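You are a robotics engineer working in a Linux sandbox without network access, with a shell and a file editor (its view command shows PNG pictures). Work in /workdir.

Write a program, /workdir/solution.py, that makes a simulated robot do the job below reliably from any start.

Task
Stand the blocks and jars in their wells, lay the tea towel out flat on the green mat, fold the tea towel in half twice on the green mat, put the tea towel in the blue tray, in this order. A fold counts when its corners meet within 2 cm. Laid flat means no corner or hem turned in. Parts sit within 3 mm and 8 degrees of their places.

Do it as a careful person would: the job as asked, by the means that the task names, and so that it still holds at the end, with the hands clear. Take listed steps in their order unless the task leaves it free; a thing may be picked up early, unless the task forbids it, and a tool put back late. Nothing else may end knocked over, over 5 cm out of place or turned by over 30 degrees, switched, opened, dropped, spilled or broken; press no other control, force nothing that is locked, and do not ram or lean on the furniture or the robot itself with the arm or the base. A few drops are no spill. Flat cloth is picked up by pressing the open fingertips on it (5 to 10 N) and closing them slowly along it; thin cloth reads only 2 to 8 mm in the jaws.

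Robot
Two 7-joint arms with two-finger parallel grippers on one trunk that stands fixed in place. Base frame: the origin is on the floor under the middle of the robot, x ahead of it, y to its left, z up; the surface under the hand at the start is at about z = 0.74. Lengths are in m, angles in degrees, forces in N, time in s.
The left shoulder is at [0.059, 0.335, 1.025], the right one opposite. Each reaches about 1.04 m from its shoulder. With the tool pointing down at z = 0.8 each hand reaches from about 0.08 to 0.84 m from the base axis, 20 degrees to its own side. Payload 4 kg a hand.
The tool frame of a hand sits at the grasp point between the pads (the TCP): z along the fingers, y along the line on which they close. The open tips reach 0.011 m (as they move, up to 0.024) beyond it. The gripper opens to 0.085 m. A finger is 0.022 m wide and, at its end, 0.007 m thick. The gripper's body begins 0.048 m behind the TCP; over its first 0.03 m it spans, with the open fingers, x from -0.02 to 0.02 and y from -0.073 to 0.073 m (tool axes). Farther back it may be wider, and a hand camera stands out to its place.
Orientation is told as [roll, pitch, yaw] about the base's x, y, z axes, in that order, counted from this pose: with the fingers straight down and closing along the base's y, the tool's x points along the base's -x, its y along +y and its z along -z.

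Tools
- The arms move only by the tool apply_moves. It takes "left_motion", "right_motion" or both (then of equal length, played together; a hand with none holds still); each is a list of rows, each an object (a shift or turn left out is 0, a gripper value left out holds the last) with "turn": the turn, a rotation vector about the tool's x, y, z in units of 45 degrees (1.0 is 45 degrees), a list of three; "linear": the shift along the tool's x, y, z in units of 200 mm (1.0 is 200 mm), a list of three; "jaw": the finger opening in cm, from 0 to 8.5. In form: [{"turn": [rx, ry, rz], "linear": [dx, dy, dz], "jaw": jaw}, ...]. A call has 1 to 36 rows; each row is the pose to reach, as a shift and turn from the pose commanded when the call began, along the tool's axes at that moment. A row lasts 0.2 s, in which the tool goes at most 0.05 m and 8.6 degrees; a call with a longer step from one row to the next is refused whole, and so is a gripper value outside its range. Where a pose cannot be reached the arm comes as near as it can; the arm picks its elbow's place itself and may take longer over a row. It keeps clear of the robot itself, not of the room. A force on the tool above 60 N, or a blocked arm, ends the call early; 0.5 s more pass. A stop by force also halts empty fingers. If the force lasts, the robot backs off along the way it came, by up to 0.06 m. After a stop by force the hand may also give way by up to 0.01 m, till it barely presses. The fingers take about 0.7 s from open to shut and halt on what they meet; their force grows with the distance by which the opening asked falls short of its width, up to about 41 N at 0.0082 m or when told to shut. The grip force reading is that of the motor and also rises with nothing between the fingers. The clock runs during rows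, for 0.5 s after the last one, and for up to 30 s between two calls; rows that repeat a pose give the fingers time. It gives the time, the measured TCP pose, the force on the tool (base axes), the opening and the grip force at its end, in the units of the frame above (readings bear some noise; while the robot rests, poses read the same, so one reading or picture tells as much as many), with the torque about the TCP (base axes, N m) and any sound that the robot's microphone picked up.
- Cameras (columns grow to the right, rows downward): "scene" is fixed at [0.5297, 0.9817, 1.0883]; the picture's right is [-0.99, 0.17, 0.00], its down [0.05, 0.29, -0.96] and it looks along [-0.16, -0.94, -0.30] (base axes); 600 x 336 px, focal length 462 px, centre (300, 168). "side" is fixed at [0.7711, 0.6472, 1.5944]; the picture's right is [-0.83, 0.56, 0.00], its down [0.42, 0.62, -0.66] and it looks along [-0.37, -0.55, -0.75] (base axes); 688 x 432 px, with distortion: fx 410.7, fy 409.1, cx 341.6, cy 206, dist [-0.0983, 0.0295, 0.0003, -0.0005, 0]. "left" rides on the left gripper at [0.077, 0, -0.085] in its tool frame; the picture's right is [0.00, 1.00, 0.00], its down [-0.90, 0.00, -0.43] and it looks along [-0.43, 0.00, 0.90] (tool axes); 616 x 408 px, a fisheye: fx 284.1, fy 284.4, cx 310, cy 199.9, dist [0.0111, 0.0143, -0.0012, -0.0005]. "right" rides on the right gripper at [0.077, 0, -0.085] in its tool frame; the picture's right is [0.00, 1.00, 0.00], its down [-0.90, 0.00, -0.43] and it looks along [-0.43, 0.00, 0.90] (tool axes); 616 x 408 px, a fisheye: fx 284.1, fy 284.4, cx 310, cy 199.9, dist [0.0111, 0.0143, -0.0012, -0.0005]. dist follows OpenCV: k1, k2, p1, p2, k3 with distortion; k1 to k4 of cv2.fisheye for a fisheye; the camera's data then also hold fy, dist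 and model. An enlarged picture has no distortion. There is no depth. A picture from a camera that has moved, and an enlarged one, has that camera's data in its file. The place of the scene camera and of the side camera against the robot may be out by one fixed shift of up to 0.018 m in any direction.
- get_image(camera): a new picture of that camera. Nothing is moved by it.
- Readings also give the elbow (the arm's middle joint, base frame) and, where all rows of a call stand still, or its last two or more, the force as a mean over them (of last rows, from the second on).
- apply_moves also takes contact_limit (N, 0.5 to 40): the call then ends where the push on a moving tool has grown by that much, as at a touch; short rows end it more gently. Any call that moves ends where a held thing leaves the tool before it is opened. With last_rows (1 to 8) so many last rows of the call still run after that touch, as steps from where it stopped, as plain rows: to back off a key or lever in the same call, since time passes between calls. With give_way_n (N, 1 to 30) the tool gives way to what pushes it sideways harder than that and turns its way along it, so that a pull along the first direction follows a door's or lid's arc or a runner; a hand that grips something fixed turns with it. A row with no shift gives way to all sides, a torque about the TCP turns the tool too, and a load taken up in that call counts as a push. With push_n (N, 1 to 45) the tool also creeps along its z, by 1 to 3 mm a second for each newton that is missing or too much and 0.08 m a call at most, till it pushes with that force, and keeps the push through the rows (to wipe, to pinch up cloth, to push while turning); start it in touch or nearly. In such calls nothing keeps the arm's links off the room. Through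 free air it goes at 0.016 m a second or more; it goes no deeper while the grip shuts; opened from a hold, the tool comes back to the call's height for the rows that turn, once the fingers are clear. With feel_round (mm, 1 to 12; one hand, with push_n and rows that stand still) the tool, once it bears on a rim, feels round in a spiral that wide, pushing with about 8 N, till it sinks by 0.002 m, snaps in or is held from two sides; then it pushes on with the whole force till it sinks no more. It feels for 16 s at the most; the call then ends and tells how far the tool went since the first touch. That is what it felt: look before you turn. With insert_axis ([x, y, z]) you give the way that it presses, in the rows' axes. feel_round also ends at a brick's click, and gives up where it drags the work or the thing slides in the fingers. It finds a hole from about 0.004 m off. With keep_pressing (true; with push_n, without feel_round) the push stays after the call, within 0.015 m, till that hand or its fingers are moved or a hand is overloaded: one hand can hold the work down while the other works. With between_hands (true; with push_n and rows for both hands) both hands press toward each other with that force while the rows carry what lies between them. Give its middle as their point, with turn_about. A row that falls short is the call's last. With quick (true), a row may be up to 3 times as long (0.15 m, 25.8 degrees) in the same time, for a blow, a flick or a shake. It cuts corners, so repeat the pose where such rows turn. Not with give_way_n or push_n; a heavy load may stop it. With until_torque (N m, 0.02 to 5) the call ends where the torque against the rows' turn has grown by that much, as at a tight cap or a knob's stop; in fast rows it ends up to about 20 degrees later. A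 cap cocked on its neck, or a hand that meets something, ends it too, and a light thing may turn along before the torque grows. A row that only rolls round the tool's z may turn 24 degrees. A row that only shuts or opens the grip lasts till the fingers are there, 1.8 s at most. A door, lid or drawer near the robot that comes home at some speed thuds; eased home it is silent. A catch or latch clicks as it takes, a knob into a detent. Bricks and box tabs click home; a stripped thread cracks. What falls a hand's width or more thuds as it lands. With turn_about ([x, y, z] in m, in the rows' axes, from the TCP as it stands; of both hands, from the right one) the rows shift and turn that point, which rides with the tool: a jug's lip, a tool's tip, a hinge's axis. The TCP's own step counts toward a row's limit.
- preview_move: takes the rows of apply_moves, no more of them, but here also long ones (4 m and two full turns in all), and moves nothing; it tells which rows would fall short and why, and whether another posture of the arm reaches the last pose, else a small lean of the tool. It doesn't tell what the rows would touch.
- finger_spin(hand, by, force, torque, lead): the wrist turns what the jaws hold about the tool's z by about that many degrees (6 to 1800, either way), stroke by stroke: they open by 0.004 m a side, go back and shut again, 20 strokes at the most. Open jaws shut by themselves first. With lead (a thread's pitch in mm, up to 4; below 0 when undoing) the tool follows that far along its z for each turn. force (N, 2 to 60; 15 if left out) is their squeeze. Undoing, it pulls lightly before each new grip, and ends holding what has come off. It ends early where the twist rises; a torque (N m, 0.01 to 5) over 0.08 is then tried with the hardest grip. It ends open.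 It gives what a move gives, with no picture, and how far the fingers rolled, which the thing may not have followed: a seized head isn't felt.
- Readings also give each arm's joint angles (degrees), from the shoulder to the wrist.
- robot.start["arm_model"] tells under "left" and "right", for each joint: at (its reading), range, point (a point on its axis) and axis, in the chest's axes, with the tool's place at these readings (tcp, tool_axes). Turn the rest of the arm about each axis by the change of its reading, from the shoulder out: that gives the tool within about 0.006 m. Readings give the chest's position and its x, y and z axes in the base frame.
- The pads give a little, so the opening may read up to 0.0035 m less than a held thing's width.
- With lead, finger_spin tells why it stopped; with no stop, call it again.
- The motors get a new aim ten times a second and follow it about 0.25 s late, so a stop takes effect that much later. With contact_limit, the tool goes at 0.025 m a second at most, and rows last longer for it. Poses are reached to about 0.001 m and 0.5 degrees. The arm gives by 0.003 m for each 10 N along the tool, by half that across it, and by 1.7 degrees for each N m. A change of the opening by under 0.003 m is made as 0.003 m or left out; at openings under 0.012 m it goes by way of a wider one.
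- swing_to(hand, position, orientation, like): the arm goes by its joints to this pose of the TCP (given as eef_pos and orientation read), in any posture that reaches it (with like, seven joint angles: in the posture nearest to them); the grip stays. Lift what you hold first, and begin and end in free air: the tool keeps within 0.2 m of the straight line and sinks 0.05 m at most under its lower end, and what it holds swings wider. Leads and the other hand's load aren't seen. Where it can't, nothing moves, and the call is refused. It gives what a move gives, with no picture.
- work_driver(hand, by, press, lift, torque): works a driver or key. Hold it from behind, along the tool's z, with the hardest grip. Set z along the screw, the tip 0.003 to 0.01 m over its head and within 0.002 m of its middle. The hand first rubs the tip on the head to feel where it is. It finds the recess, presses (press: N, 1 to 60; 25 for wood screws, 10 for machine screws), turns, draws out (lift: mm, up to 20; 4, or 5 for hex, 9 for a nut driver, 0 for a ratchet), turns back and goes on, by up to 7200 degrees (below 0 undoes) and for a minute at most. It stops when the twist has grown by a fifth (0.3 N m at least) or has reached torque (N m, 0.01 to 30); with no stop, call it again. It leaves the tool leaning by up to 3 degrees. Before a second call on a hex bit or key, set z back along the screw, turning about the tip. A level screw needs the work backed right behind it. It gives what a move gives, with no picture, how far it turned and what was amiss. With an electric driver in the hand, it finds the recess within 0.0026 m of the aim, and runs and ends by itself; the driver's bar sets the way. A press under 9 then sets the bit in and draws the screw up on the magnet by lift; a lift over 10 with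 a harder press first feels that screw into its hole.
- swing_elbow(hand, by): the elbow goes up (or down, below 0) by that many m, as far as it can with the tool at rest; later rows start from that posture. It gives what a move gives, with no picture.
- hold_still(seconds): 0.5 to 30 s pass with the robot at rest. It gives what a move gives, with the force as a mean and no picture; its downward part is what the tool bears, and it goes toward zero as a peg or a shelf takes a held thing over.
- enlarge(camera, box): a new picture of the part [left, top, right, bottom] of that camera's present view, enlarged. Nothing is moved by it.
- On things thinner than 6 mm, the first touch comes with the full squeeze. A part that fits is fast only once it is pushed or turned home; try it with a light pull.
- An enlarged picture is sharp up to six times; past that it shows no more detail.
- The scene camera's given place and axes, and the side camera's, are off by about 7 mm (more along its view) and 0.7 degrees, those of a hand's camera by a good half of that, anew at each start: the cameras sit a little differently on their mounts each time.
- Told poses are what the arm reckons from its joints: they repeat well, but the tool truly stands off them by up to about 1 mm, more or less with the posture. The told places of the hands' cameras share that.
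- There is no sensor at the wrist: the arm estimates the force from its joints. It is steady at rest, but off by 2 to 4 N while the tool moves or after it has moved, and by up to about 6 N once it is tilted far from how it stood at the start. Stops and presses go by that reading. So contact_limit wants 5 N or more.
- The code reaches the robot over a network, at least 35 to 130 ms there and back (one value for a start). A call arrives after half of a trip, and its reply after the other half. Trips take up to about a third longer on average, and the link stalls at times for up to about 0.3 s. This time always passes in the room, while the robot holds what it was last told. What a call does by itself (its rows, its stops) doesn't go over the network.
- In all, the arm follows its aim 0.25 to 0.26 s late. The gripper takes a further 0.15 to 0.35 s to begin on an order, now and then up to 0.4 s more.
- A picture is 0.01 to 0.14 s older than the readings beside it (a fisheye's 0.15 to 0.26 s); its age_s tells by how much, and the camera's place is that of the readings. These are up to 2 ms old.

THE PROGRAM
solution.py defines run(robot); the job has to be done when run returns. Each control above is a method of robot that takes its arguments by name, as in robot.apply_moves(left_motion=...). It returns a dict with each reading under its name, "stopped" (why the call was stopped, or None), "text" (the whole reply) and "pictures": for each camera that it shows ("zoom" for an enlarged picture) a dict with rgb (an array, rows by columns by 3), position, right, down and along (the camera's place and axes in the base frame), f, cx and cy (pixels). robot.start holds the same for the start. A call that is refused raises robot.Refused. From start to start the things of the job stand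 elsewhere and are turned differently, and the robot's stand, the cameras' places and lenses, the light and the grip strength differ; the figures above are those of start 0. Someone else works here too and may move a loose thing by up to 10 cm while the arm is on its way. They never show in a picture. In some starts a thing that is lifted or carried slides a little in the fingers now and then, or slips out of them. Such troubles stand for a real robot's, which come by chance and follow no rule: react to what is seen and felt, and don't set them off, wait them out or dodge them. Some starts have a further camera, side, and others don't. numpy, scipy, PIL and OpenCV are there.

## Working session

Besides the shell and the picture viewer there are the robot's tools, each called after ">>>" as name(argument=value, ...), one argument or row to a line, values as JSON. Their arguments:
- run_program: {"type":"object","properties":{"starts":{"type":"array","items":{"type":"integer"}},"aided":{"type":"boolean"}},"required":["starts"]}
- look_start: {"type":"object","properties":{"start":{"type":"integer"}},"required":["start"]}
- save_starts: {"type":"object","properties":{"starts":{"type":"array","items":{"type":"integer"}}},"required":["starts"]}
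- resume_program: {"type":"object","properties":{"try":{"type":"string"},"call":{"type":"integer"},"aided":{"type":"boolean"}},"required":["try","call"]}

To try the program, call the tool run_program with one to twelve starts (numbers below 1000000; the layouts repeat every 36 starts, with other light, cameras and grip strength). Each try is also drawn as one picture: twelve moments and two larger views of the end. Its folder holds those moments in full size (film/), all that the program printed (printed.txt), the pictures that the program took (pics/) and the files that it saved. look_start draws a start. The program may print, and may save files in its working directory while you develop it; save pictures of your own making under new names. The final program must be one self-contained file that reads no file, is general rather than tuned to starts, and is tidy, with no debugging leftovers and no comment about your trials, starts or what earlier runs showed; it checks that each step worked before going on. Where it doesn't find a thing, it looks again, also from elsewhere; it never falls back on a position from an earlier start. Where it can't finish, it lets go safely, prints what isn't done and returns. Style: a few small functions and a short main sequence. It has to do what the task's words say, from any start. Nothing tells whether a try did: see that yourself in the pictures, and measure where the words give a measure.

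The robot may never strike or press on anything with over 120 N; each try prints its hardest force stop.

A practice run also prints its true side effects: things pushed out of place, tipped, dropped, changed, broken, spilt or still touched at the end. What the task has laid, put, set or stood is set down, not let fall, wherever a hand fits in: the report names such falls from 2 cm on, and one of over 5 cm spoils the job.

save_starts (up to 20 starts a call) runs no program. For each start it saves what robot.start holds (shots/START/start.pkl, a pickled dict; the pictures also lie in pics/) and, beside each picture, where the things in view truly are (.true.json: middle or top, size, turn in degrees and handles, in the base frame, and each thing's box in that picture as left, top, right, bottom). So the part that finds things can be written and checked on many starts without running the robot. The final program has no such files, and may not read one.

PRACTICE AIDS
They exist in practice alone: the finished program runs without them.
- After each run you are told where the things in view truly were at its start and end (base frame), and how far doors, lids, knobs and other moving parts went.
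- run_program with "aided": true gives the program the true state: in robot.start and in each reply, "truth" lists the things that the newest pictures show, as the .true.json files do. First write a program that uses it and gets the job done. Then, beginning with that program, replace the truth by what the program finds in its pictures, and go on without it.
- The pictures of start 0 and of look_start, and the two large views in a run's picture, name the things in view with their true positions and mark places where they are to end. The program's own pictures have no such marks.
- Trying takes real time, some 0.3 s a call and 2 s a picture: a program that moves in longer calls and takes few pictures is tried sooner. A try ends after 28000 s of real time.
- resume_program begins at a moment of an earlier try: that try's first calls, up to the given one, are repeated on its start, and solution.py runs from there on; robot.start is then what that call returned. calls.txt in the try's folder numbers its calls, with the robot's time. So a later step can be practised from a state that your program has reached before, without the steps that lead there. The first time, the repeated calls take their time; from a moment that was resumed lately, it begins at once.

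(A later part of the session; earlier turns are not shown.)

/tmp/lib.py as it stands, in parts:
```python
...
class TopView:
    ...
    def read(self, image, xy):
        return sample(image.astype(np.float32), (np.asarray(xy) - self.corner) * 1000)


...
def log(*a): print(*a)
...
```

View /workdir/v/m.png

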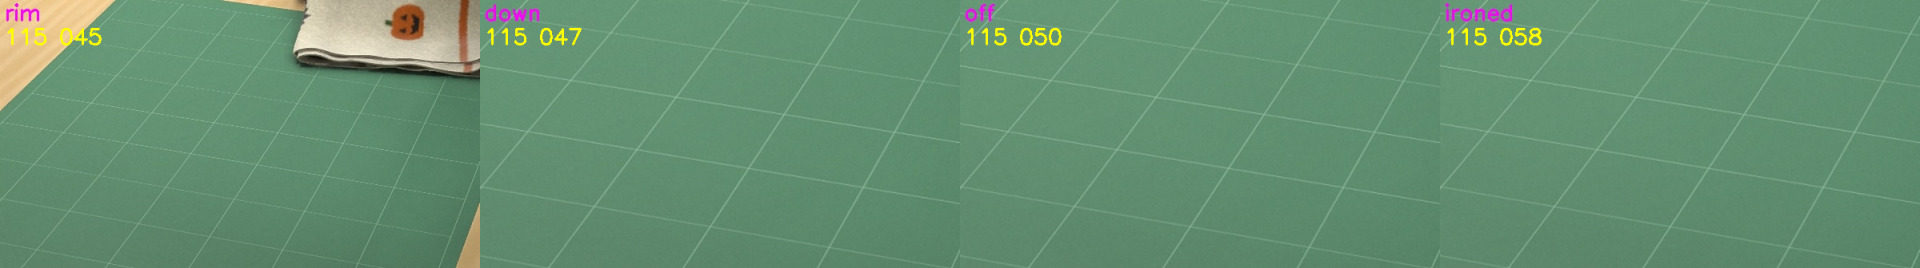

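```bash
cd /workdir && cat > /tmp/f4.py <<'E'
import re,glob,sys,numpy as np
def arr(s): return np.array(eval(s.replace(' ',',')),float)
for d in sorted(sum([glob.glob('/workdir/runs/%s_*'%r) for r in sys.argv[1:]],[])):
    L=open(d+'/log.txt').read().split('\n'); c0=None
    for i,l in enumerate(L):
        if l.startswith(('REL checked','REL start')): c0=arr(re.search(r'(\[\[.*?\]\])',l).group(1))+[*eval(re.search(r' at (\[[-0-9, ]*\])',l).group(1)),0]
        if l.startswith('REL pinched') and c0 is not None:
            c=arr(re.search(r'(\[\[.*?\]\])',l).group(1))+[*eval(re.search(r' at (\[[-0-9, ]*\])',l).group(1)),0]
            far=sorted(np.argsort(-c0[:,0])[:2],key=lambda k:c0[k,2]+c0[3-k,2])
            mv=[x for x in L[i-6:i] if ' mv ' in x]; b=[x.split()[1:] for x in L[i:i+10] if x.startswith('behind')]
            H=[arr(m)*1000 for m in re.findall(r' [lr] (\[.*?\])',mv[-1])]; O=re.findall(r' [lr] \[.*?\] (\[.*?\])',mv[-1]); F=re.findall(r'F(\[.*?\]) w(\S+) g(\S+)',mv[-1])
            print(d[-12:].replace('_start',' '),'x%d u%+3d z0 %s'%(c0[far[0],0],c0[far[0],0]-c0[far[1],0],(c0[far,2]-c0[:,2].min()).astype(int)),'pinched rel hand',*[(c[k]-at).astype(int) for k in far for at in [np.r_[H[0][:2],c[:,2].min()]]],'z',H[0][2],O[0],*F[0],'|',' '.join('%s %s/%s w%.1f'%(x[0][0],x[2],x[1],float(x[3])*1000) for x in b))
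E
python3 /tmp/f4.py 065 072 073 083 | cut -c1-200
```

```text
065 145 x587 u +7 z0 [0 0] pinched rel hand [ 0 13  0] [ 0  5 10] z 765.9 [-3.8 0.0 -90.5] [1.5 1.7 7.0] 0.0032 14 | l 0/77 w3.2 r 0/77 w8.7
065 146 x703 u +3 z0 [0 0] pinched rel hand [0 8 1] [ 0 14 32] z 765.9 [-3.9 -0.3 -89.9] [3.2 0.7 6.6] 0.0031 25 | l 0/77 w3.1 r 0/77 w8.7
065 148 x585 u +2 z0 [1 0] pinched rel hand [-1  7  5] [ 3 12 14] z 766.3 [-3.8 -0.1 -89.9] [1.7 -1.5 7.3] 0.0090 24 | l 0/77 w9.0 r 0/77 w2.7
065 161 x585 u +6 z0 [0 5] pinched rel hand [ 0 10  0] [ 0 16  6] z 765.5999999999999 [-3.8 -0.3 -90.5] [4.9 2.0 4.9] 0.0061 13 | l 0/77 w4.6 r 0/77 w12.2
065 162 x654 u +8 z0 [1 0] pinched rel hand [ 0  5 15] [0 8 9] z 765.5999999999999 [-3.7 -0.3 -89.6] [1.7 -1.2 6.2] 0.0036 10 | l 0/77 w3.6 r 0/77 w5.0
065 165 x751 u +0 z0 [ 8 10] pinched rel hand [0 2 1] [ 0 11 34] z 766.3 [-4.1 -0.1 -90.3] [2.5 -0.8 6.1] 0.0037 12 | l 0/77 w3.1 r 0/77 w5.3
065 168 x633 u -4 z0 [0 0] pinched rel hand [ 5 15 19] [2 6 0] z 766.1 [-3.7 -0.2 -90.3] [2.8 -1.0 6.7] 0.0112 25 | l 49/77 w11.2 r 0/77 w8.7
065 168 x648 u -5 z0 [2 0] pinched rel hand [ 0 11 33] [0 7 0] z 766.0 [-3.8 -0.2 -92.9] [1.9 -0.8 6.5] 0.0040 26 | l 0/77 w3.2 r 0/77 w5.5
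065 171 x629 u -3 z0 [0 1] pinched rel hand [5 8 0] [ 0 15  3] z 766.5999999999999 [-3.8 -0.2 -90.4] [4.8 -1.3 7.1] 0.0060 14 | l 0/77 w3.2 r 0/77 w6.0
065 173 x715 u +5 z0 [0 6] pinched rel hand [ 2 15  2] [ 4 10 22] z 766.0 [-4.0 0.1 -91.2] [2.0 0.8 7.4] 0.0109 20 | l 0/77 w10.9 r 0/77 w9.9
065 175 x655 u -2 z0 [0 5] pinched rel hand [ 0 16  0] [ 0 -5 10] z 766.4 [-4.3 -0.1 -92.5] [1.6 -0.9 6.4] 0.0043 8 | l 0/77 w4.0 r 0/77 w2.3
065 179 x590 u+10 z0 [2 2] pinched rel hand [-1  8  2] [ 0 13 33] z 766.4 [-3.5 -0.2 -90.3] [-2.0 -0.7 6.4] 0.0036 16 | l 0/77 w3.2 r 0/77 w4.9
072 115 x660 u +4 z0 [0 0] pinched rel hand [21 43  3] [23 46 16] z 765.4 [-3.8 0.1 -90.3] [5.6 2.7 6.1] 0.0056 28 | l 0/77 w5.6 r 0/77 w8.1
073 157 x660 u -3 z0 [0 2] pinched rel hand [19 52 11] [12 39 12] z 766.0 [-3.8 -0.1 -91.7] [2.4 -0.9 6.3] 0.0062 13 | l 0/77 w5.9 r 0/77 w10.9
073 157 x644 u -4 z0 [0 3] pinched rel hand [13 26 13] [27 24  9] z 766.1 [-4.0 0.1 -90.0] [3.3 -1.7 7.4] 0.0027 34 | l 6/77 w2.7 r 0/77 w5.9
073 168 x640 u +6 z0 [4 6] pinched rel hand [20 23 16] [23 34 24] z 765.3 [-3.4 0.0 -89.8] [1.4 0.1 7.0] 0.0051 17 | l 11/77 w4.7 r 0/77 w9.1
073 183 x586 u +5 z0 [1 0] pinched rel hand [28 42  6] [22 46 27] z 765.0 [-4.0 -0.1 -90.5] [0.8 -0.9 8.1] 0.0111 24 | l 64/77 w11.1 r 0/77 w10.1
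073 183 x588 u +5 z0 [1 0] pinched rel hand [28 40  1] [20 48 29] z 765.1 [-3.8 0.3 -90.9] [-0.3 0.9 6.7] 0.0115 23 | l 61/77 w11.5 r 0/77 w6.1
073 183 x589 u +4 z0 [1 0] pinched rel hand [27 38 11] [25 46 24] z 765.1 [-4.0 -0.1 -91.4] [0.7 -0.2 7.2] 0.0124 24 | l 0/77 w12.4 r 0/77 w6.3
073 184 x577 u -3 z0 [0 5] pinched rel hand [10 36 11] [13 14 40] z 765.9 [-4.0 -0.2 -91.0] [1.8 -1.8 6.2] 0.0023 30 | l 61/77 w2.3 r 0/77 w5.7
073 184 x575 u -2 z0 [0 8] pinched rel hand [24 39  0] [ 7 54 17] z 765.5999999999999 [-4.1 -0.1 -90.3] [1.2 -2.0 7.1] 0.0042 41 | l 0/77 w4.2 r 0/77 w6.1
073 184 x575 u +1 z0 [1 3] pinched rel hand [14 32  8] [27 34 16] z 765.4 [-4.0 -0.1 -89.0] [-0.2 -1.4 6.6] 0.0087 41 | l 1/77 w8.7 r 0/77 w12.2
073 196 x658 u +6 z0 [0 0] pinched rel hand [25 38  4] [25 45 15] z 765.7 [-3.5 -0.1 -89.8] [3.5 -1.7 5.9] 0.0072 23 | l 0/77 w4.0 r 0/77 w7.9
073 201 x758 u +6 z0 [0 1] pinched rel hand [23 43  2] [25 47 20] z 766.4 [-3.6 -6.2 -89.6] [3.8 1.3 7.5] 0.0059 13 | l 5/77 w5.6 r 0/77 w4.3
073 202 x762 u +9 z0 [4 1] pinched rel hand [32 33  5] [20 47 25] z 766.7 [-3.7 -26.3 -89.9] [4.7 1.3 5.6] 0.0119 30 | l 68/77 w11.9 r 0/77 w8.3
073 206 x704 u -2 z0 [0 1] pinched rel hand [29 25  2] [21 29 20] z 765.9 [-3.9 0.1 -89.9] [3.7 -0.7 6.9] 0.0043 40 | l 5/77 w4.1 r 0/77 w7.6
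073 210 x627 u -1 z0 [0 1] pinched rel hand [12 49  2] [21 49 11] z 765.4 [-3.8 -0.4 -90.6] [2.2 0.9 7.1] 0.0092 16 | l 0/77 w6.8 r 0/77 w5.5
083 224 x706 u+12 z0 [1 0] pinched rel hand [ 0 13  4] [ 4 14 15] z 766.2 [-3.5 -0.2 -89.9] [1.8 -1.2 6.6] 0.0064 21 | l 0/77 w3.6 r 0/77 w5.2
083 226 x708 u+11 z0 [0 4] pinched rel hand [1 2 7] [ 2 18  3] z 766.2 [-4.1 -0.2 -89.4] [1.6 -1.1 5.7] 0.0117 31 | l 43/77 w11.7 r 0/77 w2.4
083 226 x705 u+11 z0 [2 1] pinched rel hand [ 0  0 14] [ 0 15 11] z 766.3 [-4.0 0.0 -89.3] [0.5 -1.7 6.6] 0.0048 7 | l 0/77 w2.7 r 0/77 w8.7
083 229 x650 u +0 z0 [0 3] pinched rel hand [ 4 13  0] [ 5 13 16] z 766.1 [-3.6 0.1 -89.8] [5.7 -1.7 8.2] 0.0119 16 | l 66/77 w11.9 r 0/77 w6.4
083 229 x645 u -1 z0 [0 2] pinched rel hand [0 8 0] [ 0 14  3] z 766.3 [-3.3 -0.1 -90.0] [4.3 -3.9 7.0] 0.0064 11 | l 0/77 w6.4 r 0/77 w6.1
083 238 x757 u +6 z0 [0 3] pinched rel hand [0 2 1] [0 2 5] z 767.7 [-4.0 -15.3 -89.7] [3.2 1.2 5.0] 0.0030 10 | l 52/77 w2.7 r 0/77 w7.6
083 238 x757 u +2 z0 [2 3] pinched rel hand [0 3 0] [ 0  8 12] z 767.5999999999999 [-4.3 -17.0 -89.6] [3.3 -0.1 8.1] 0.0030 32 | l 0/77 w2.7 r 0/77 w6.1
083 242 x708 u +3 z0 [0 0] pinched rel hand [0 4 0] [ 0 11  5] z 766.3 [-4.1 -0.3 -91.3] [3.3 -0.7 7.2] 0.0035 43 | l 0/77 w3.5 r 0/77 w3.5
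083 245 x718 u +8 z0 [1 3] pinched rel hand [ 0  4 12] [ 1  7 33] z 766.0 [-4.0 0.1 -91.4] [2.1 -1.5 5.9] 0.0029 36 | l 0/77 w2.9 r 0/77 w4.0
083 247 x652 u +4 z0 [0 3] pinched rel hand [ 1 11  0] [ 1 15  5] z 766.2 [-3.9 -0.3 -90.1] [2.1 1.2 5.3] 0.0077 15 | l 0/77 w4.8 r 0/77 w8.8
```

```bash
cd /workdir && wc src/*.py && cat src/towel.py
```

```text
   247   1257  10745 src/core.py
    99    435   7161 src/dev.py
   107    595   6063 src/dev0.py
    14     27    721 src/e1.py
     6     26    595 src/e10.py
     8     19    327 src/e11.py
    30    124   2093 src/e12.py
    36    121   2582 src/e13.py
    12     25    616 src/e14.py
    42    103   2724 src/e15.py
     7     17    313 src/e16.py
    23     72   1388 src/e17.py
    28     70   1771 src/e2.py
    43    129   2554 src/e3.py
     8     31    432 src/e4.py
    17     59    783 src/e5.py
    10     28    474 src/e6.py
    14     61    834 src/e7.py
    32    102   2033 src/e8.py
    13     37    592 src/e9.py
    19     76    760 src/main.py
    32    125   2013 src/off.py
   291   1610  14853 src/parts.py
   332   2197  18376 src/seeing.py
   757   4699  40907 src/towel.py
   257   1360  12025 src/vision.py
    20     93   1518 src/x.py
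   115    377   8366 src/xlib.py
  2619  13875 143619 total


# ---------------------------------------------------------------- seeing the towel

TOWEL_LONG, TOWEL_SHORT = 0.456, 0.316
ONCE_FOLDED, TWICE_FOLDED = (TOWEL_LONG / 2, TOWEL_SHORT), (TOWEL_LONG / 2, TOWEL_SHORT / 2)
STRIPE_INSET = 0.019
TRAY_SIZE, TRAY_FLOOR, TRAY_TOP = np.array([0.215, 0.28]), 0.744, 0.77
PRINT_PITCH = np.array([0.0845, 0.088])


@dataclass
class Tip:
    """A point of the towel's outline. At a true corner `hem` runs along the striped hem and `side` down the other."""
    place: np.ndarray
    hem: np.ndarray
    side: np.ndarray
    likeness: float

    @property
    def is_corner(self):
        return self.likeness > 0.75


@dataclass
class Hem:
    """A long hem of the spread towel: its left and right ends, the spot where most cloth is missing, and how much."""
    ends: tuple
    worst: np.ndarray
    fault: float

    @property
    def middle(self):
        return (self.ends[0].place + self.ends[1].place) / 2

    @property
    def length(self):
        return np.linalg.norm(self.ends[0].place - self.ends[1].place)

    @property
    def outward(self):
        return -unit(self.ends[0].side + self.ends[1].side)


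def cloth_colours(rgb, view):
    """Which of a view's colours are the towel's orange, and which its pale ground; glare on the table is paler too."""
    red, blue = tints(rgb)
    glare = rgb[..., 1] > 250 * view.gain[1]
    return (red > 0.75) & (blue < -0.1), (red > 0.22) & (blue > 0.06 * glare) & (rgb[..., 1] > 10)


class Towel:
    """The towel as seen from above."""

    def __init__(self, view, mat, spot, z=TABLE_Z + 0.002):
        self.top = top = TopView(view, spot + 0.06 * mat.ahead, (0.68, 0.80), z)
        rgb, local = cv2.GaussianBlur(top.rgb, (0, 0), 0.8), mat.local(top.xy)
        on_table = top.clear & (local[..., 0] > -MAT_SIZE[0] / 2 - 0.02) & (local[..., 1] < MAT_SIZE[1] / 2 + 0.008)
        self.orange, pale = (colour & on_table for colour in cloth_colours(rgb, view))
        self.mask = ndimage.binary_fill_holes(largest(opened(~opened(~(pale | self.orange), 5), 5)))
        self.area = self.mask.sum() * 1e-6
        if self.area < 0.006:
            raise Trouble("the towel is not in view")
        self.orange &= self.mask
        self.dark = self.mask & (rgb[..., 1] < 0.5 * np.median(rgb[self.mask, 1]))
        self.rim = top.place(outline(self.mask))
        self.middle = top.xy[self.mask].mean(0)
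        self.is_cut_off = ndimage.binary_dilation(self.mask, iterations=6)[~top.clear].any()
        self.motifs = self.find_motifs()
        self.tips = list(self.find_tips(22, 125))
        self.tips += [tip for tip in self.find_tips(50, 120)
                      if all(np.linalg.norm(tip.place - other.place) > 0.035 for other in self.tips)]
        self.corners = [tip for tip in self.tips if tip.is_corner]

    def find_tips(self, arm, widest):
        """The points at which the outline, taken `arm` millimetres to either side, makes an angle under `widest`."""
        run = np.concatenate([[0], np.cumsum(np.linalg.norm(np.diff(self.rim, axis=0), axis=1))])
        rim = np.column_stack([np.interp(np.arange(0, run[-1], 0.001), run, self.rim[:, k]) for k in (0, 1)])
        rim = ndimage.gaussian_filter1d(rim, 1.0, axis=0, mode="wrap")
        on, back = (np.roll(rim, -steps, axis=0) - rim for steps in (arm, -arm))
        angle = np.degrees(np.arctan2(on[:, 1] * back[:, 0] - on[:, 0] * back[:, 1], (on * back).sum(1))) % 360
        for i in np.flatnonzero((angle == ndimage.minimum_filter1d(angle, 35, mode="wrap")) & (angle < widest)):
            sides = [unit(rim[(i + (arm + 8) * way) % len(rim)] - rim[(i + (arm - 16) * way) % len(rim)]) for way in (1, -1)]
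            options = [Tip(rim[i], hem, side, self.corner_likeness(rim[i], hem, side))
                       for hem, side in (sides, sides[::-1])]
            yield max(options, key=lambda tip: tip.likeness)

    def corner_likeness(self, place, hem, side):
        """Near 1 for a right angle with the stripe along `hem`; more if the print is in its place, less if too near."""
        def orange(along, inward):
            return self.top.read(self.orange, place + along[:, None, None] * hem + inward[:, None] * side)
        along = np.linspace(0.005, 0.035, 11)
        stripe = orange(along, STRIPE_INSET + np.linspace(-0.004, 0.004, 9)).max(1).mean()
        stray = orange(along, np.array([0.006, 0.033])).mean()
        pumpkin = orange(np.linspace(0.05, 0.075, 6), np.linspace(0.06, 0.085, 6)).mean()
        too_near = orange(np.linspace(0.004, 0.026, 6), np.linspace(0.055, 0.085, 6)).mean()
        return stripe - stray - 2 * max(abs(hem @ side) - 0.25, 0) + 0.3 * min(pumpkin, 0.5) - min(3 * too_near, 0.5)

    def find_motifs(self):
        """The middles of the printed pumpkins and bats."""
        labels, _ = ndimage.label(ndimage.binary_fill_holes(self.orange | self.dark))
        spots = [self.top.xy[box][labels[box] == i + 1] for i, box in enumerate(ndimage.find_objects(labels))]
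        return np.array([spot.mean(0) for spot in spots if len(spot) > 120 and np.ptp(spot, axis=0).max() < 0.05
                         and np.linalg.eigvalsh(np.cov(spot.T))[0] > 0.0026 ** 2]).reshape(-1, 2)

    def frame(self):
        """The middle of the smallest rectangle round the towel and the direction of its side nearest to y."""
        middle, _, angle = cv2.minAreaRect(np.float32(self.rim * 1000))
        return np.array(middle) / 1000, direction(wrap(angle, 90) + 90)

    def nearest(self, point):
        """The point of the outline that is nearest to the given one."""
        return self.rim[np.argmin(np.linalg.norm(self.rim - point, axis=1))]

    def covers(self, point):
        return self.top.read(self.mask, point[None])[0] > 0.5

    def edge(self, start, way):
        """Where the cloth ends, going from a point on it."""
        line = start + np.arange(0, 0.5, 0.0005)[:, None] * way
        return line[np.argmax(self.top.read(self.mask, line) < 0.5)]

    def stripe_along(self, corner, end):
        """The share of the way from a corner to the other end of its hem on which the stripe shows."""
        inward = left_of(unit(end - corner.place))
        inward *= np.sign(inward @ corner.side)
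        band = np.linspace(corner.place, end, 40)[:, None] + np.linspace(-0.02, 0.05, 36)[:, None] * inward
        return self.top.read(self.orange, band).max(1).mean()

    def long_hem(self, tips):
        """The two ends of a striped hem that lies on top, one of them a true corner; None if there is none."""
        found = []
        for corner, tip in product(tips, repeat=2):
            length, way = np.linalg.norm(tip.place - corner.place), unit(tip.place - corner.place)
            if corner.is_corner and 0.34 < length < TOWEL_LONG + 0.03 and way @ corner.hem > 0.88:
                inward = left_of(way) * np.sign(left_of(way) @ corner.side)
                if not (tip.is_corner and tip.hem @ way < -0.8 and tip.side @ inward > 0):
                    tip = Tip(tip.place, -way, inward, 0.0)
                stripe = self.stripe_along(corner, tip.place)
                if stripe > 0.75 and (tip.is_corner or length > 0.38):
                    found.append((stripe + 0.5 * tip.is_corner + 3 * min(length, 0.45), corner, tip))
        return max(found, key=lambda entry: entry[0])[1:] if found else None

    def ear(self, held, outward):
        """On the towel laid double along its diagonal, the corner whose long hem runs on top to the held one."""
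        tips = [tip for tip in self.tips if 0.3 < np.linalg.norm(held - tip.place) < 0.48 and (tip.place - held) @ outward > 0.06
                and tip.likeness > 0.5 and tip.hem @ unit(held - tip.place) > 0.8
                and self.stripe_along(tip, tip.place + 0.75 * (held - tip.place)) > 0.7]
        return max(tips, key=lambda tip: tip.likeness, default=None)

    def is_folded_to(self, size, slack):
        """Whether the outline is a full rectangle of about that size, so that no layer sticks out or is turned in."""
        box = cv2.minAreaRect(np.float32(self.rim * 1000))
        excess = np.sort(box[1]) / 1000 - np.sort(size)
        gaps = [np.linalg.norm(self.nearest(corner) - corner) for corner in cv2.boxPoints(box) / 1000]
        log('shape', excess * 1000, np.array(gaps).round(3) * 1000, self.area / np.prod(size))
        return np.abs(excess).max() < slack + 0.004 and max(gaps) < slack and (size == ONCE_FOLDED or self.corner_gap() < slack)

    def corner_gap(self):
        """On the twice folded towel, how far the top layer's corner, found by its print, lies back from the outline's."""
        line = self.frame()[1]
        if not len(self.motifs):
            return np.inf
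        outward, pumpkin = left_of(line), self.motifs[np.argmax(self.motifs @ (line + left_of(line) / 2))]
        scan = pumpkin + 0.04 * line + np.arange(0, 0.09, 0.001)[:, None] * outward
        stripe = scan[np.argmax(self.top.read(self.orange, scan) > 0.5)] + 0.002 * outward
        own = np.array([pumpkin @ line + TOWEL_LONG / 2 - 2 * PRINT_PITCH[0], stripe @ outward + STRIPE_INSET])
        rim = self.rim @ np.column_stack([line, outward])
        distances = np.linalg.norm(rim - own, axis=1)
        gap = rim[distances < max(0.03, distances.min() + 0.02)].max(0) - own
        log('gap', gap * 1000)
        return np.linalg.norm(gap)

    def place_motifs(self):
        """Where the motifs in view belong on the flat towel, lengthwise and across; None unless most show, in order."""
        if len(self.motifs) < 11:
            return None
        middle, line = self.frame()
        offsets = self.motifs - min(self.motifs, key=lambda motif: np.linalg.norm(motif - middle))
        cells = np.round(offsets @ np.column_stack([line, -left_of(line)]) / PRINT_PITCH)
        own, seen = pdist(cells * PRINT_PITCH), pdist(self.motifs)
        in_order = (np.abs(cells) <= (2, 1)).all() and own.min() > 0 and np.abs(seen - own)[own < 0.1].max() < 0.02
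        return cells * PRINT_PITCH if in_order else None

    def shear(self):
        """Above 0 if the spread towel's print is drawn out toward the far left corner, below 0 if toward the far right."""
        fit = np.linalg.lstsq(np.insert(self.place_motifs(), 2, 1, axis=1), self.motifs)[0]
        return unit(fit[0]) @ unit(fit[1])

    def spread_hems(self):
        """The near and the far hem, judged by where the print says they should be."""
        own = self.place_motifs()
        return [] if own is None else [self.hem_by_print(own, self.motifs, row) for row in (-1, 1)]

    def hem_by_print(self, own, seen, row):
        def edge_point(spot):
            """Where a spot of the towel's edge should lie, going by the motifs near it, and the towel's axes there."""
            weights = np.exp(-np.linalg.norm(own - spot, axis=1, keepdims=True) / 0.06)
            fit = np.linalg.lstsq(weights * np.insert(own - spot, 2, 1, axis=1), weights * seen)[0]
            nearest = np.argmin(np.linalg.norm(own - spot, axis=1))
            axes = np.array([unit(fit[0]), unit(fit[1])])
            return seen[nearest] + (spot - own[nearest]) @ axes, axes

        def missing(point):
            return 0.0 if self.covers(point) else np.linalg.norm(self.nearest(point) - point)

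        half = np.array([TOWEL_LONG, row * TOWEL_SHORT]) / 2
        spots = [half * (share, 1) for share in np.linspace(-1, 1, 11)] + [half * (end, share) for end in (1, -1) for share in (0, 0.5)]
        ends = []
        for end in (1, -1):
            corner, axes = edge_point(half * (end, 1))
            inward = -end * axes[0], -row * axes[1]
            ends.append(Tip(self.nearest(corner - 0.02 * sum(inward)), *inward, 1.0))
        worst = max((edge_point(spot)[0] for spot in spots), key=missing)
        return Hem(tuple(ends), worst, missing(worst))


def is_tray_blue(rgb):
    red, blue = tints(rgb)
    return (blue > 0.27) & (red < 0.25) & (rgb[..., 2] > 50)


def tray_in(view, spot):
    """The tray, if the view shows its far rim from end to end."""
    top = TopView(view, spot, (0.7, 0.7), TRAY_TOP)
    points = top.xy[largest(opened(is_tray_blue(cv2.GaussianBlur(top.rgb, (0, 0), 1.0)), 5))]
    if len(points) < 3000:
        return None
    square = Frame(np.zeros(2), wrap(cv2.minAreaRect(np.float32(points) * 1000)[2], 90))
    ahead, left = square.local(points).T
    tray = Frame(square.place(ahead.max() - TRAY_SIZE[0] / 2, (left.min() + left.max()) / 2), square.turn)
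    log('TRAY', tray.middle, tray.turn, np.ptp(ahead), np.ptp(left))
    return tray if abs(np.ptp(left) - TRAY_SIZE[1]) < 0.02 else None


def tray_shift(view, tray):
    """How far the tray has moved, from a view in which cloth and fingers hide much of it."""
    top = TopView(view, tray.middle, (0.56, 0.56), TRAY_TOP)
    rgb, shifts = cv2.GaussianBlur(top.rgb, (0, 0), 1.0), top.xy - tray.middle
    bare = (tints(rgb)[1] < 0.1) & ~np.any(cloth_colours(rgb, view), axis=0)
    evidence = top.clear * (np.float32(is_tray_blue(rgb)) - bare)
    covered = cv2.filter2D(evidence, -1, np.float32((np.abs(tray.local(top.xy)) < TRAY_SIZE / 2).all(2)), borderType=cv2.BORDER_CONSTANT)
    shift = shifts.reshape(-1, 2)[np.argmax(covered - 25000 * np.linalg.norm(shifts, axis=2))]
    dbg_tray(top, evidence, tray, shift)
    return shift


# ---------------------------------------------------------------- handling the towel

TOUCH_Z = 0.762
PINCH, DEEP_PINCH = 0.048, 0.056
EDGE_INSET, EDGE_GAP = 0.018, 0.005
OPENING = (0.15, 0.3, 0.55, 0.8, 1, 1)
ARC = ((0.155, 0.09), (0.11, 0.11), (0.065, 0.095), (0.022, 0.052), (0.009, 0.035), (0, 0.015))


@dataclass
class Pinch:
    """Fingers set down `width` apart about `middle`; while they close along `way` the hand shifts and tilts."""
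    middle: np.ndarray
    way: np.ndarray
    yaw: float = -180.0
    shift: np.ndarray = field(default_factory=lambda: np.zeros(2))
    width: float = PINCH
    hem: np.ndarray = None
    lean: np.ndarray = field(default_factory=lambda: np.zeros(2))
    tilt: float = 0.0
    level: float = TABLE_Z
< truncated lines 299-522 >
...pinch({hand: pinch})
        self.trail(hand, 0.51 if is_corner else 0.45)
        self.take_tail(OTHER[hand])
        end = self.bed.place(max(0.2, 0.7 - self.mat.middle[0]) if side > 0 else -0.14)
        self.drape(end, way, self.mat.left, 0.25, 0.36, 0.36 if is_corner else 0.28)
        self.release([OTHER[hand]])
        spot = end - 0.16 * way - SIDE[hand] * 0.05 * self.mat.left
        ear = self.look(OTHER[hand], spot).ear(self.arms.pose(hand).pos[:2], -way) if is_corner else None
        if ear:
            self.pinch({OTHER[hand]: corner_pinch(ear)})
            self.lay_out(-way)
        else:
            self.release([hand])

    def lay_out(self, way):
        """Lays the towel on the mat by the long hem that the hands hold, that hem leading along `way`."""
        self.rise(0.08)
        away = way @ self.mat.ahead > 0
        end = self.bed.middle + way * (TOWEL_SHORT / 2 + (0.012 if away else -0.008))
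        room = end[0] - 0.21 if away else 0.86 - end[0]
        end = end + way * max(0.41 - room, 0)
        self.drape(end, way, self.mat.left, 0.335, np.clip(room, 0.41, 0.46), 0.29)
        wipe = [(0, 0), (0, 0), (0.5, 0), (1, 0), *((1, shift) for shift in np.linspace(0, 0.03, 6))]
        self.arms.play({hand: [self.arms.pose(hand).moved(at(SIDE[hand] * self.mat.left * shift, 0), jaw=PINCH * share)
                               for share, shift in wipe] for hand in HANDS}, push_n=4)
        self.rise(0.06)

    def lay_by_hem(self, left, right, turn_over):
        self.pinch({"left": corner_pinch(left), "right": corner_pinch(right)})
        outward = self.mat.ahead * np.sign(left_of(left.place - right.place) @ (left.side + right.side))
        self.lay_out(-outward if turn_over else outward)

    def wipe(self, towel, hem):
        """Sweeps open what is turned in at a hem's worst spot."""
        outward = unit(hem.worst - towel.nearest(hem.worst))
        hand = "left" if self.bed.local(hem.worst)[1] > 0 else "right"
        park(self.arms, OTHER[hand])
        self.wiped = hem.worst - hem.fault / 2 * outward
        self.sweep({hand: stroke(hem.worst - (2 * min(hem.fault, 0.042) + 0.024) * outward, outward, -180, 1)}, 6)

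    def shifts_for(self, hem):
        """How both ends of a hem have to go, sideways and outward, to lie taut in their places on the mat."""
        way = self.mat.ahead * np.sign(hem.outward @ self.mat.ahead)
        goal = self.bed.middle + way * max(TOWEL_SHORT / 2 - 0.003, *((tip.place - self.bed.middle) @ way + 0.003 for tip in hem.ends))
        return [goal + SIDE[hand] * self.mat.left * (TOWEL_LONG / 2 + 0.003) - tip.place for hand, tip in zip(HANDS, hem.ends)]

    def slide(self, hem):
        """Presses on both ends of a hem and draws it taut and to its place; the rest of the towel follows."""
        self.touch_down({hand: Pinch(tip.place + 0.034 * tip.hem + 0.014 * tip.side, tip.hem, width=0.04)
                         for hand, tip in zip(HANDS, hem.ends)})
        shifts = self.shifts_for(hem)
        rows = min(2 + int(max(map(np.linalg.norm, shifts)) / 0.006), 30)
        self.arms.play({hand: [self.arms.pose(hand).moved(at(shift * share, 0)) for share in (0, 0, *np.linspace(0, 1, rows))]
                        for hand, shift in zip(HANDS, shifts)}, push_n=5)
        self.rise(0.06)

    def is_on_bed(self, hem):
        return hem.length > TOWEL_LONG - 0.01 and all(
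            (np.abs(self.mat.local(tip.place)) < MAT_SIZE / 2 - 0.002).all() and abs(self.bed.local(tip.place)[1]) < TOWEL_LONG / 2 + 0.014
            for tip in hem.ends)

    def flatten_step(self, towel, history):
        """Does what the towel needs next to lie flat on the mat, and names that; None if it lies so."""
        def count(step, since):
            return list(takewhile(lambda done: done not in since, reversed(history))).count(step)

        hems, laid = sorted(towel.spread_hems(), key=lambda hem: hem.fault), ("lay", "turn", "pull")
        fault, mishaps = hems[1].fault if hems else np.inf, count("mishap", since=("slide", *laid))
        slides, wipes, lays = count("slide", since=laid), count("wipe", since=laid), count("lay", since=("pull",))
        if fault < (0.009 if slides < 3 else 0.012) and len(towel.motifs) == 15 and all(map(self.is_on_bed, hems)):
            # Sheared this way, the lower layer of the first fold juts out by about what it loses round the second.
            log('shear', towel.shear() * 456)
            if towel.shear() < 0 or "turn" in history or mishaps:
                return None
            self.lay_by_hem(*hems[0].ends, turn_over=True)
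            return "turn"
        is_stubborn = 0.012 < fault < 0.065 and (slides >= 2 or (fault > 0.03 and lays))
        if is_stubborn and not mishaps and (not wipes or (wipes < 4 and towel.covers(self.wiped))):
            self.wipe(towel, hems[1])
            return "wipe"
        if slides + mishaps - wipes < (5 if fault < 0.012 else 2 if fault < 0.03 else 0):
            self.slide(max(hems, key=lambda hem: hem.fault + max(map(np.linalg.norm, self.shifts_for(hem)))))
            return "slide"
        tips = [tip for tip in towel.tips if self.mat.local(tip.place)[0] > -0.202]
        ends = hems[0].ends if hems and hems[0].fault < 0.02 else towel.long_hem(tips) or ()
        ends = sorted(ends, key=lambda tip: -tip.place @ self.mat.left)
        if (ends and towel.area > 0.06 and lays < 4 and mishaps < 2
                and self.can_reach(dict(zip(HANDS, map(corner_pinch, ends))))):
            self.lay_by_hem(*ends, turn_over=bool(wipes))
            return "lay"
        holds = self.holds_on(towel, tips)
        self.pull_out(*holds[mishaps // 2 % len(holds)])
        return "pull"

    def flatten(self):
        history = []
        while len(history) < VAR['steps']:
            towel = self.survey()
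            try:
                history.append(self.flatten_step(towel, history))
            except Trouble as trouble:
                print(f"Trying again: {trouble}.")
                log('TROUBLE', trouble)
                history.append("mishap")
                self.put_down()
            log('==', history[-1])
            if history[-1] is None:
                return towel
        raise Trouble("the towel does not lie flat")

    def put_down(self):
        """After a mishap, lowers onto the mat whatever cloth the hands still hold, and lets go."""
        poses = {hand: self.arms.pose(hand) for hand in HANDS if 0.0009 < self.arms.width(hand) < 0.015}
        for hand in HANDS:
            if hand not in poses:
                self.arms.set_jaws({hand: 0.035})
                park(self.arms, hand)
        middle = np.mean([pose.pos for pose in poses.values()] or [np.zeros(3)], axis=0)
        if middle[2] > TOUCH_Z + 0.03:
            path = at(self.bed.place(-0.04), max(middle[2], 0.95)), at(self.bed.place(0.08), TOUCH_Z + 0.015)
            self.arms.move({hand: [reachable(hand, Pose(point + at(pose.pos - middle, 0), pose.yaw)) for point in path]
                            for hand, pose in poses.items()}, step=0.025)
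        if poses:
            self.release(poses)

    def check_fold(self, size):
        towel = self.survey()
        dbg_rel(self, 'checked')
        if not towel.is_folded_to(size, 0.017 if size == ONCE_FOLDED else 0.02):
            raise Trouble("the corners of a fold do not meet")
        return towel

    def fold_across(self, towel):
        """Pinches both long hems at their middles, lifts the towel so that it hangs double and lays it down."""
        middle, lengthwise = towel.frame()
        column = towel.motifs[np.argsort(np.abs((towel.motifs - middle) @ lengthwise))[:3]]
        near, centre, far = column[np.argsort(column @ self.mat.ahead)]
        way, across, pinches = -self.mat.left, unit(far - near), {}
        # On a far mat both hands lean alike, which keeps the near one clear of the far one's arm.
        lean = across * np.degrees(np.arcsin(max(middle[0] - 0.46, 0) / HAND_LENGTH))
        for hand, motif in (("left", far), ("right", near)):
            outward = unit(motif - centre)
            # A leaning fingertip touches with its rear corner, which belongs close to the hem.
            inset = 0.015 - np.clip(0.002 * lean @ outward, 0, 0.008)
            pinches[hand] = Pinch(towel.edge(motif, outward) - inset * outward - VAR['bias'] * way, left_of(across), lean=lean)
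        self.pinch(pinches, 10)
        dbg_1(self, 'pinched')
        self.rise(0.26)
        dbg_1(self, 'hang')
        crease = max(-TOWEL_LONG / 4 - self.mat.middle[1], 0.02 - MAT_SIZE[1] / 2, self.tray_edge + 0.045)
        self.drape(self.mat.place(np.clip(0.48 - self.mat.middle[0], -0.01, 0.02), crease), way, self.mat.ahead, 0.222, 0.32,
                   lean=lean, lead=0.08)
        dbg_1(self, 'laid')
        self.release()
        return self.check_fold(ONCE_FOLDED)

    def shift(self, by):
        self.arms.go({hand: reachable(hand, self.arms.pose(hand).moved(by)) for hand in HANDS}, step=0.012)

    def is_left_behind(self, hand, outward):
        """Whether cloth still lies on the mat where the fingers have just peeled an edge up."""
        below = self.arms.pose(hand).pos[:2]
        spots = [at(below + out * outward + SIDE[hand] * aside * self.mat.left, TABLE_Z)
                 for out, aside in product(np.linspace(0.038, 0.056, 7), np.linspace(-0.026, 0.004, 11))]
        view = self.eyes[hand].picture(spots[0], 20)
        pixels = view.project(np.array(spots))
        colours = sample(cv2.GaussianBlur(view.rgb, (0, 0), 1.5), pixels[sample(view.clear, pixels) > 0.5])
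        dbg_spots(self, view, pixels)
        log('behind', hand, len(colours), np.any(cloth_colours(colours, view), axis=0).sum(), self.arms.width(hand))
        return np.any(cloth_colours(colours, view), axis=0).sum() > 0.3 * max(len(colours), 10)

    def lay_edge(self, outward):
        """Lets the gathered edge spring open, pins it with one finger of each hand and sweeps the other over it."""
        poses = {hand: self.arms.pose(hand) for hand in HANDS}
        dbg_x(self, 'down')
        self.arms.play({hand: [pose.moved(at(outward * VAR['out'] * share, 0), jaw=0.08 * share) for share in OPENING]
                        for hand, pose in poses.items()})
        dbg_x(self, 'open')
        self.rise(0.045)
        dbg_x(self, 'off')
        self.sweep({hand: stroke(pose.pos[:2] + 0.007 * outward, outward, pose.yaw, 4) for hand, pose in poses.items()}, 3.8)
        dbg_x(self, 'ironed')

    def lift_far_edge(self, towel):
        """Peels up both layers of the far edge, and tries again if one stays behind; gives the towel as it lay."""
        for _ in range(3):
            pinches = pinches_on_far_edge(towel)
            outward = -pinches["right"].way
            self.pinch(pinches, 13)
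            dbg_x(self, 'pinched', 0.06)
            self.shift(at(-0.035 * outward, 0.05))
            if not any([self.is_left_behind(hand, outward) for hand in HANDS]):
                return towel
            dbg_x(self, 'missed')
            self.shift(at(0.04 * outward, -0.034))
            self.lay_edge(outward)
            towel = self.check_fold(ONCE_FOLDED)
        raise Trouble("the layers of the towel could not be picked up together")

    def fold_again(self, towel):
        """Takes the far edge of the once folded towel over in an arc and lays it on the near edge."""
        towel = self.lift_far_edge(towel)
        (middle, line), paths = towel.frame(), {}
        near, far = (towel.edge(middle + end * 0.13 * left_of(line), line) for end in (1, -1))
        outward = unit(near - far)
        log('skew', heading(outward) - heading(left_of(line)))
        for hand in HANDS:
            pose = self.arms.pose(hand)
            # The upper layers creep toward the closed end when the towel is drawn along, so they start a little ahead.
            end = towel.edge(pose.pos[:2], outward) - (PINCH - VAR['over']) * outward + 0.003 * line
            lean = pose.lean - (pose.lean @ outward) * outward
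            paths[hand] = [reachable(hand, Pose(at(end - back * outward, TOUCH_Z + height), pose.yaw, lean)) for back, height in ARC]
        self.arms.go(paths, step=0.015)
        self.check_hold(HANDS)
        self.lay_edge(outward)
        return self.check_fold(TWICE_FOLDED)

    def draw_toward_tray(self, stations, yaw):
        """Takes the right hand through stations along the tray, and follows the tray if that has been moved."""
        for _ in range(3):
            self.arms.go({"right": [reachable("right", Pose(at(self.tray.place(0, left), TOUCH_Z + height), yaw))
                                    for left, height in stations]}, step=0.012)
            self.check_hold(["right"])
            shift = tray_shift(self.eyes["right"].picture(self.arms.pose("right").pos, 60), self.tray)
            if np.linalg.norm(shift) < 0.012:
                return
            self.tray, stations = Frame(self.tray.middle + shift, self.tray.turn), stations[-1:]

    def into_tray(self, towel):
        """Draws the folded towel by its closed end low over the rim into the tray; the corners trail untouched."""
        park(self.arms, "left")
        middle, line = towel.frame()
        self.pinch({"right": edge_pinch(towel.edge(middle + 0.012 * left_of(line), -line), line, -180, DEEP_PINCH)}, 15)
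        dbg_x(self, 'T pinched')
        self.rise(0.05, ["right"])
        here = self.arms.pose("right")
        yaw = here.yaw + wrap(heading(self.tray.left) - heading(line))
        self.draw_toward_tray(((self.tray.local(here.pos[:2])[1] - 0.04, 0.075), (0.135, 0.075)), yaw)
        self.draw_toward_tray(((0.10, 0.055), (0.07, 0.025), (-0.08, 0.012)), yaw)
        self.arms.play({"right": [self.arms.pose("right").moved(at(-0.004 * share ** 2 * self.tray.left, 0), jaw=0.066 * share)
                                  for share in OPENING]})
        self.rise(0.06, ["right"])
        dbg_x(self, 'T off')
        self.tray = self.find_tray()
        towel = self.look("right", self.tray.middle, TRAY_FLOOR + 0.008)
        if max(map(self.gap_to_tray, towel.rim)) > 0 or not towel.is_folded_to(TWICE_FOLDED, 0.025):
            raise Trouble("the towel does not lie folded in the tray")

    def finish(self):
        """Flattens, folds and puts away the towel, and begins again from flat if a later step goes wrong."""
        for attempts_left in range(VAR['tries'])[::-1]:
            try:
                towel = self.flatten()
                log('== FLAT')
                towel = self.fold_across(towel)
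                log('== FOLD1')
                towel = self.fold_again(towel)
                log('== FOLD2')
                self.tray = self.find_tray()
                return self.into_tray(towel)
            except Trouble as trouble:
                log('TROUBLE', trouble)
                self.put_down()
                if not attempts_left:
                    raise
                print(f"Trying again: {trouble}.")
```

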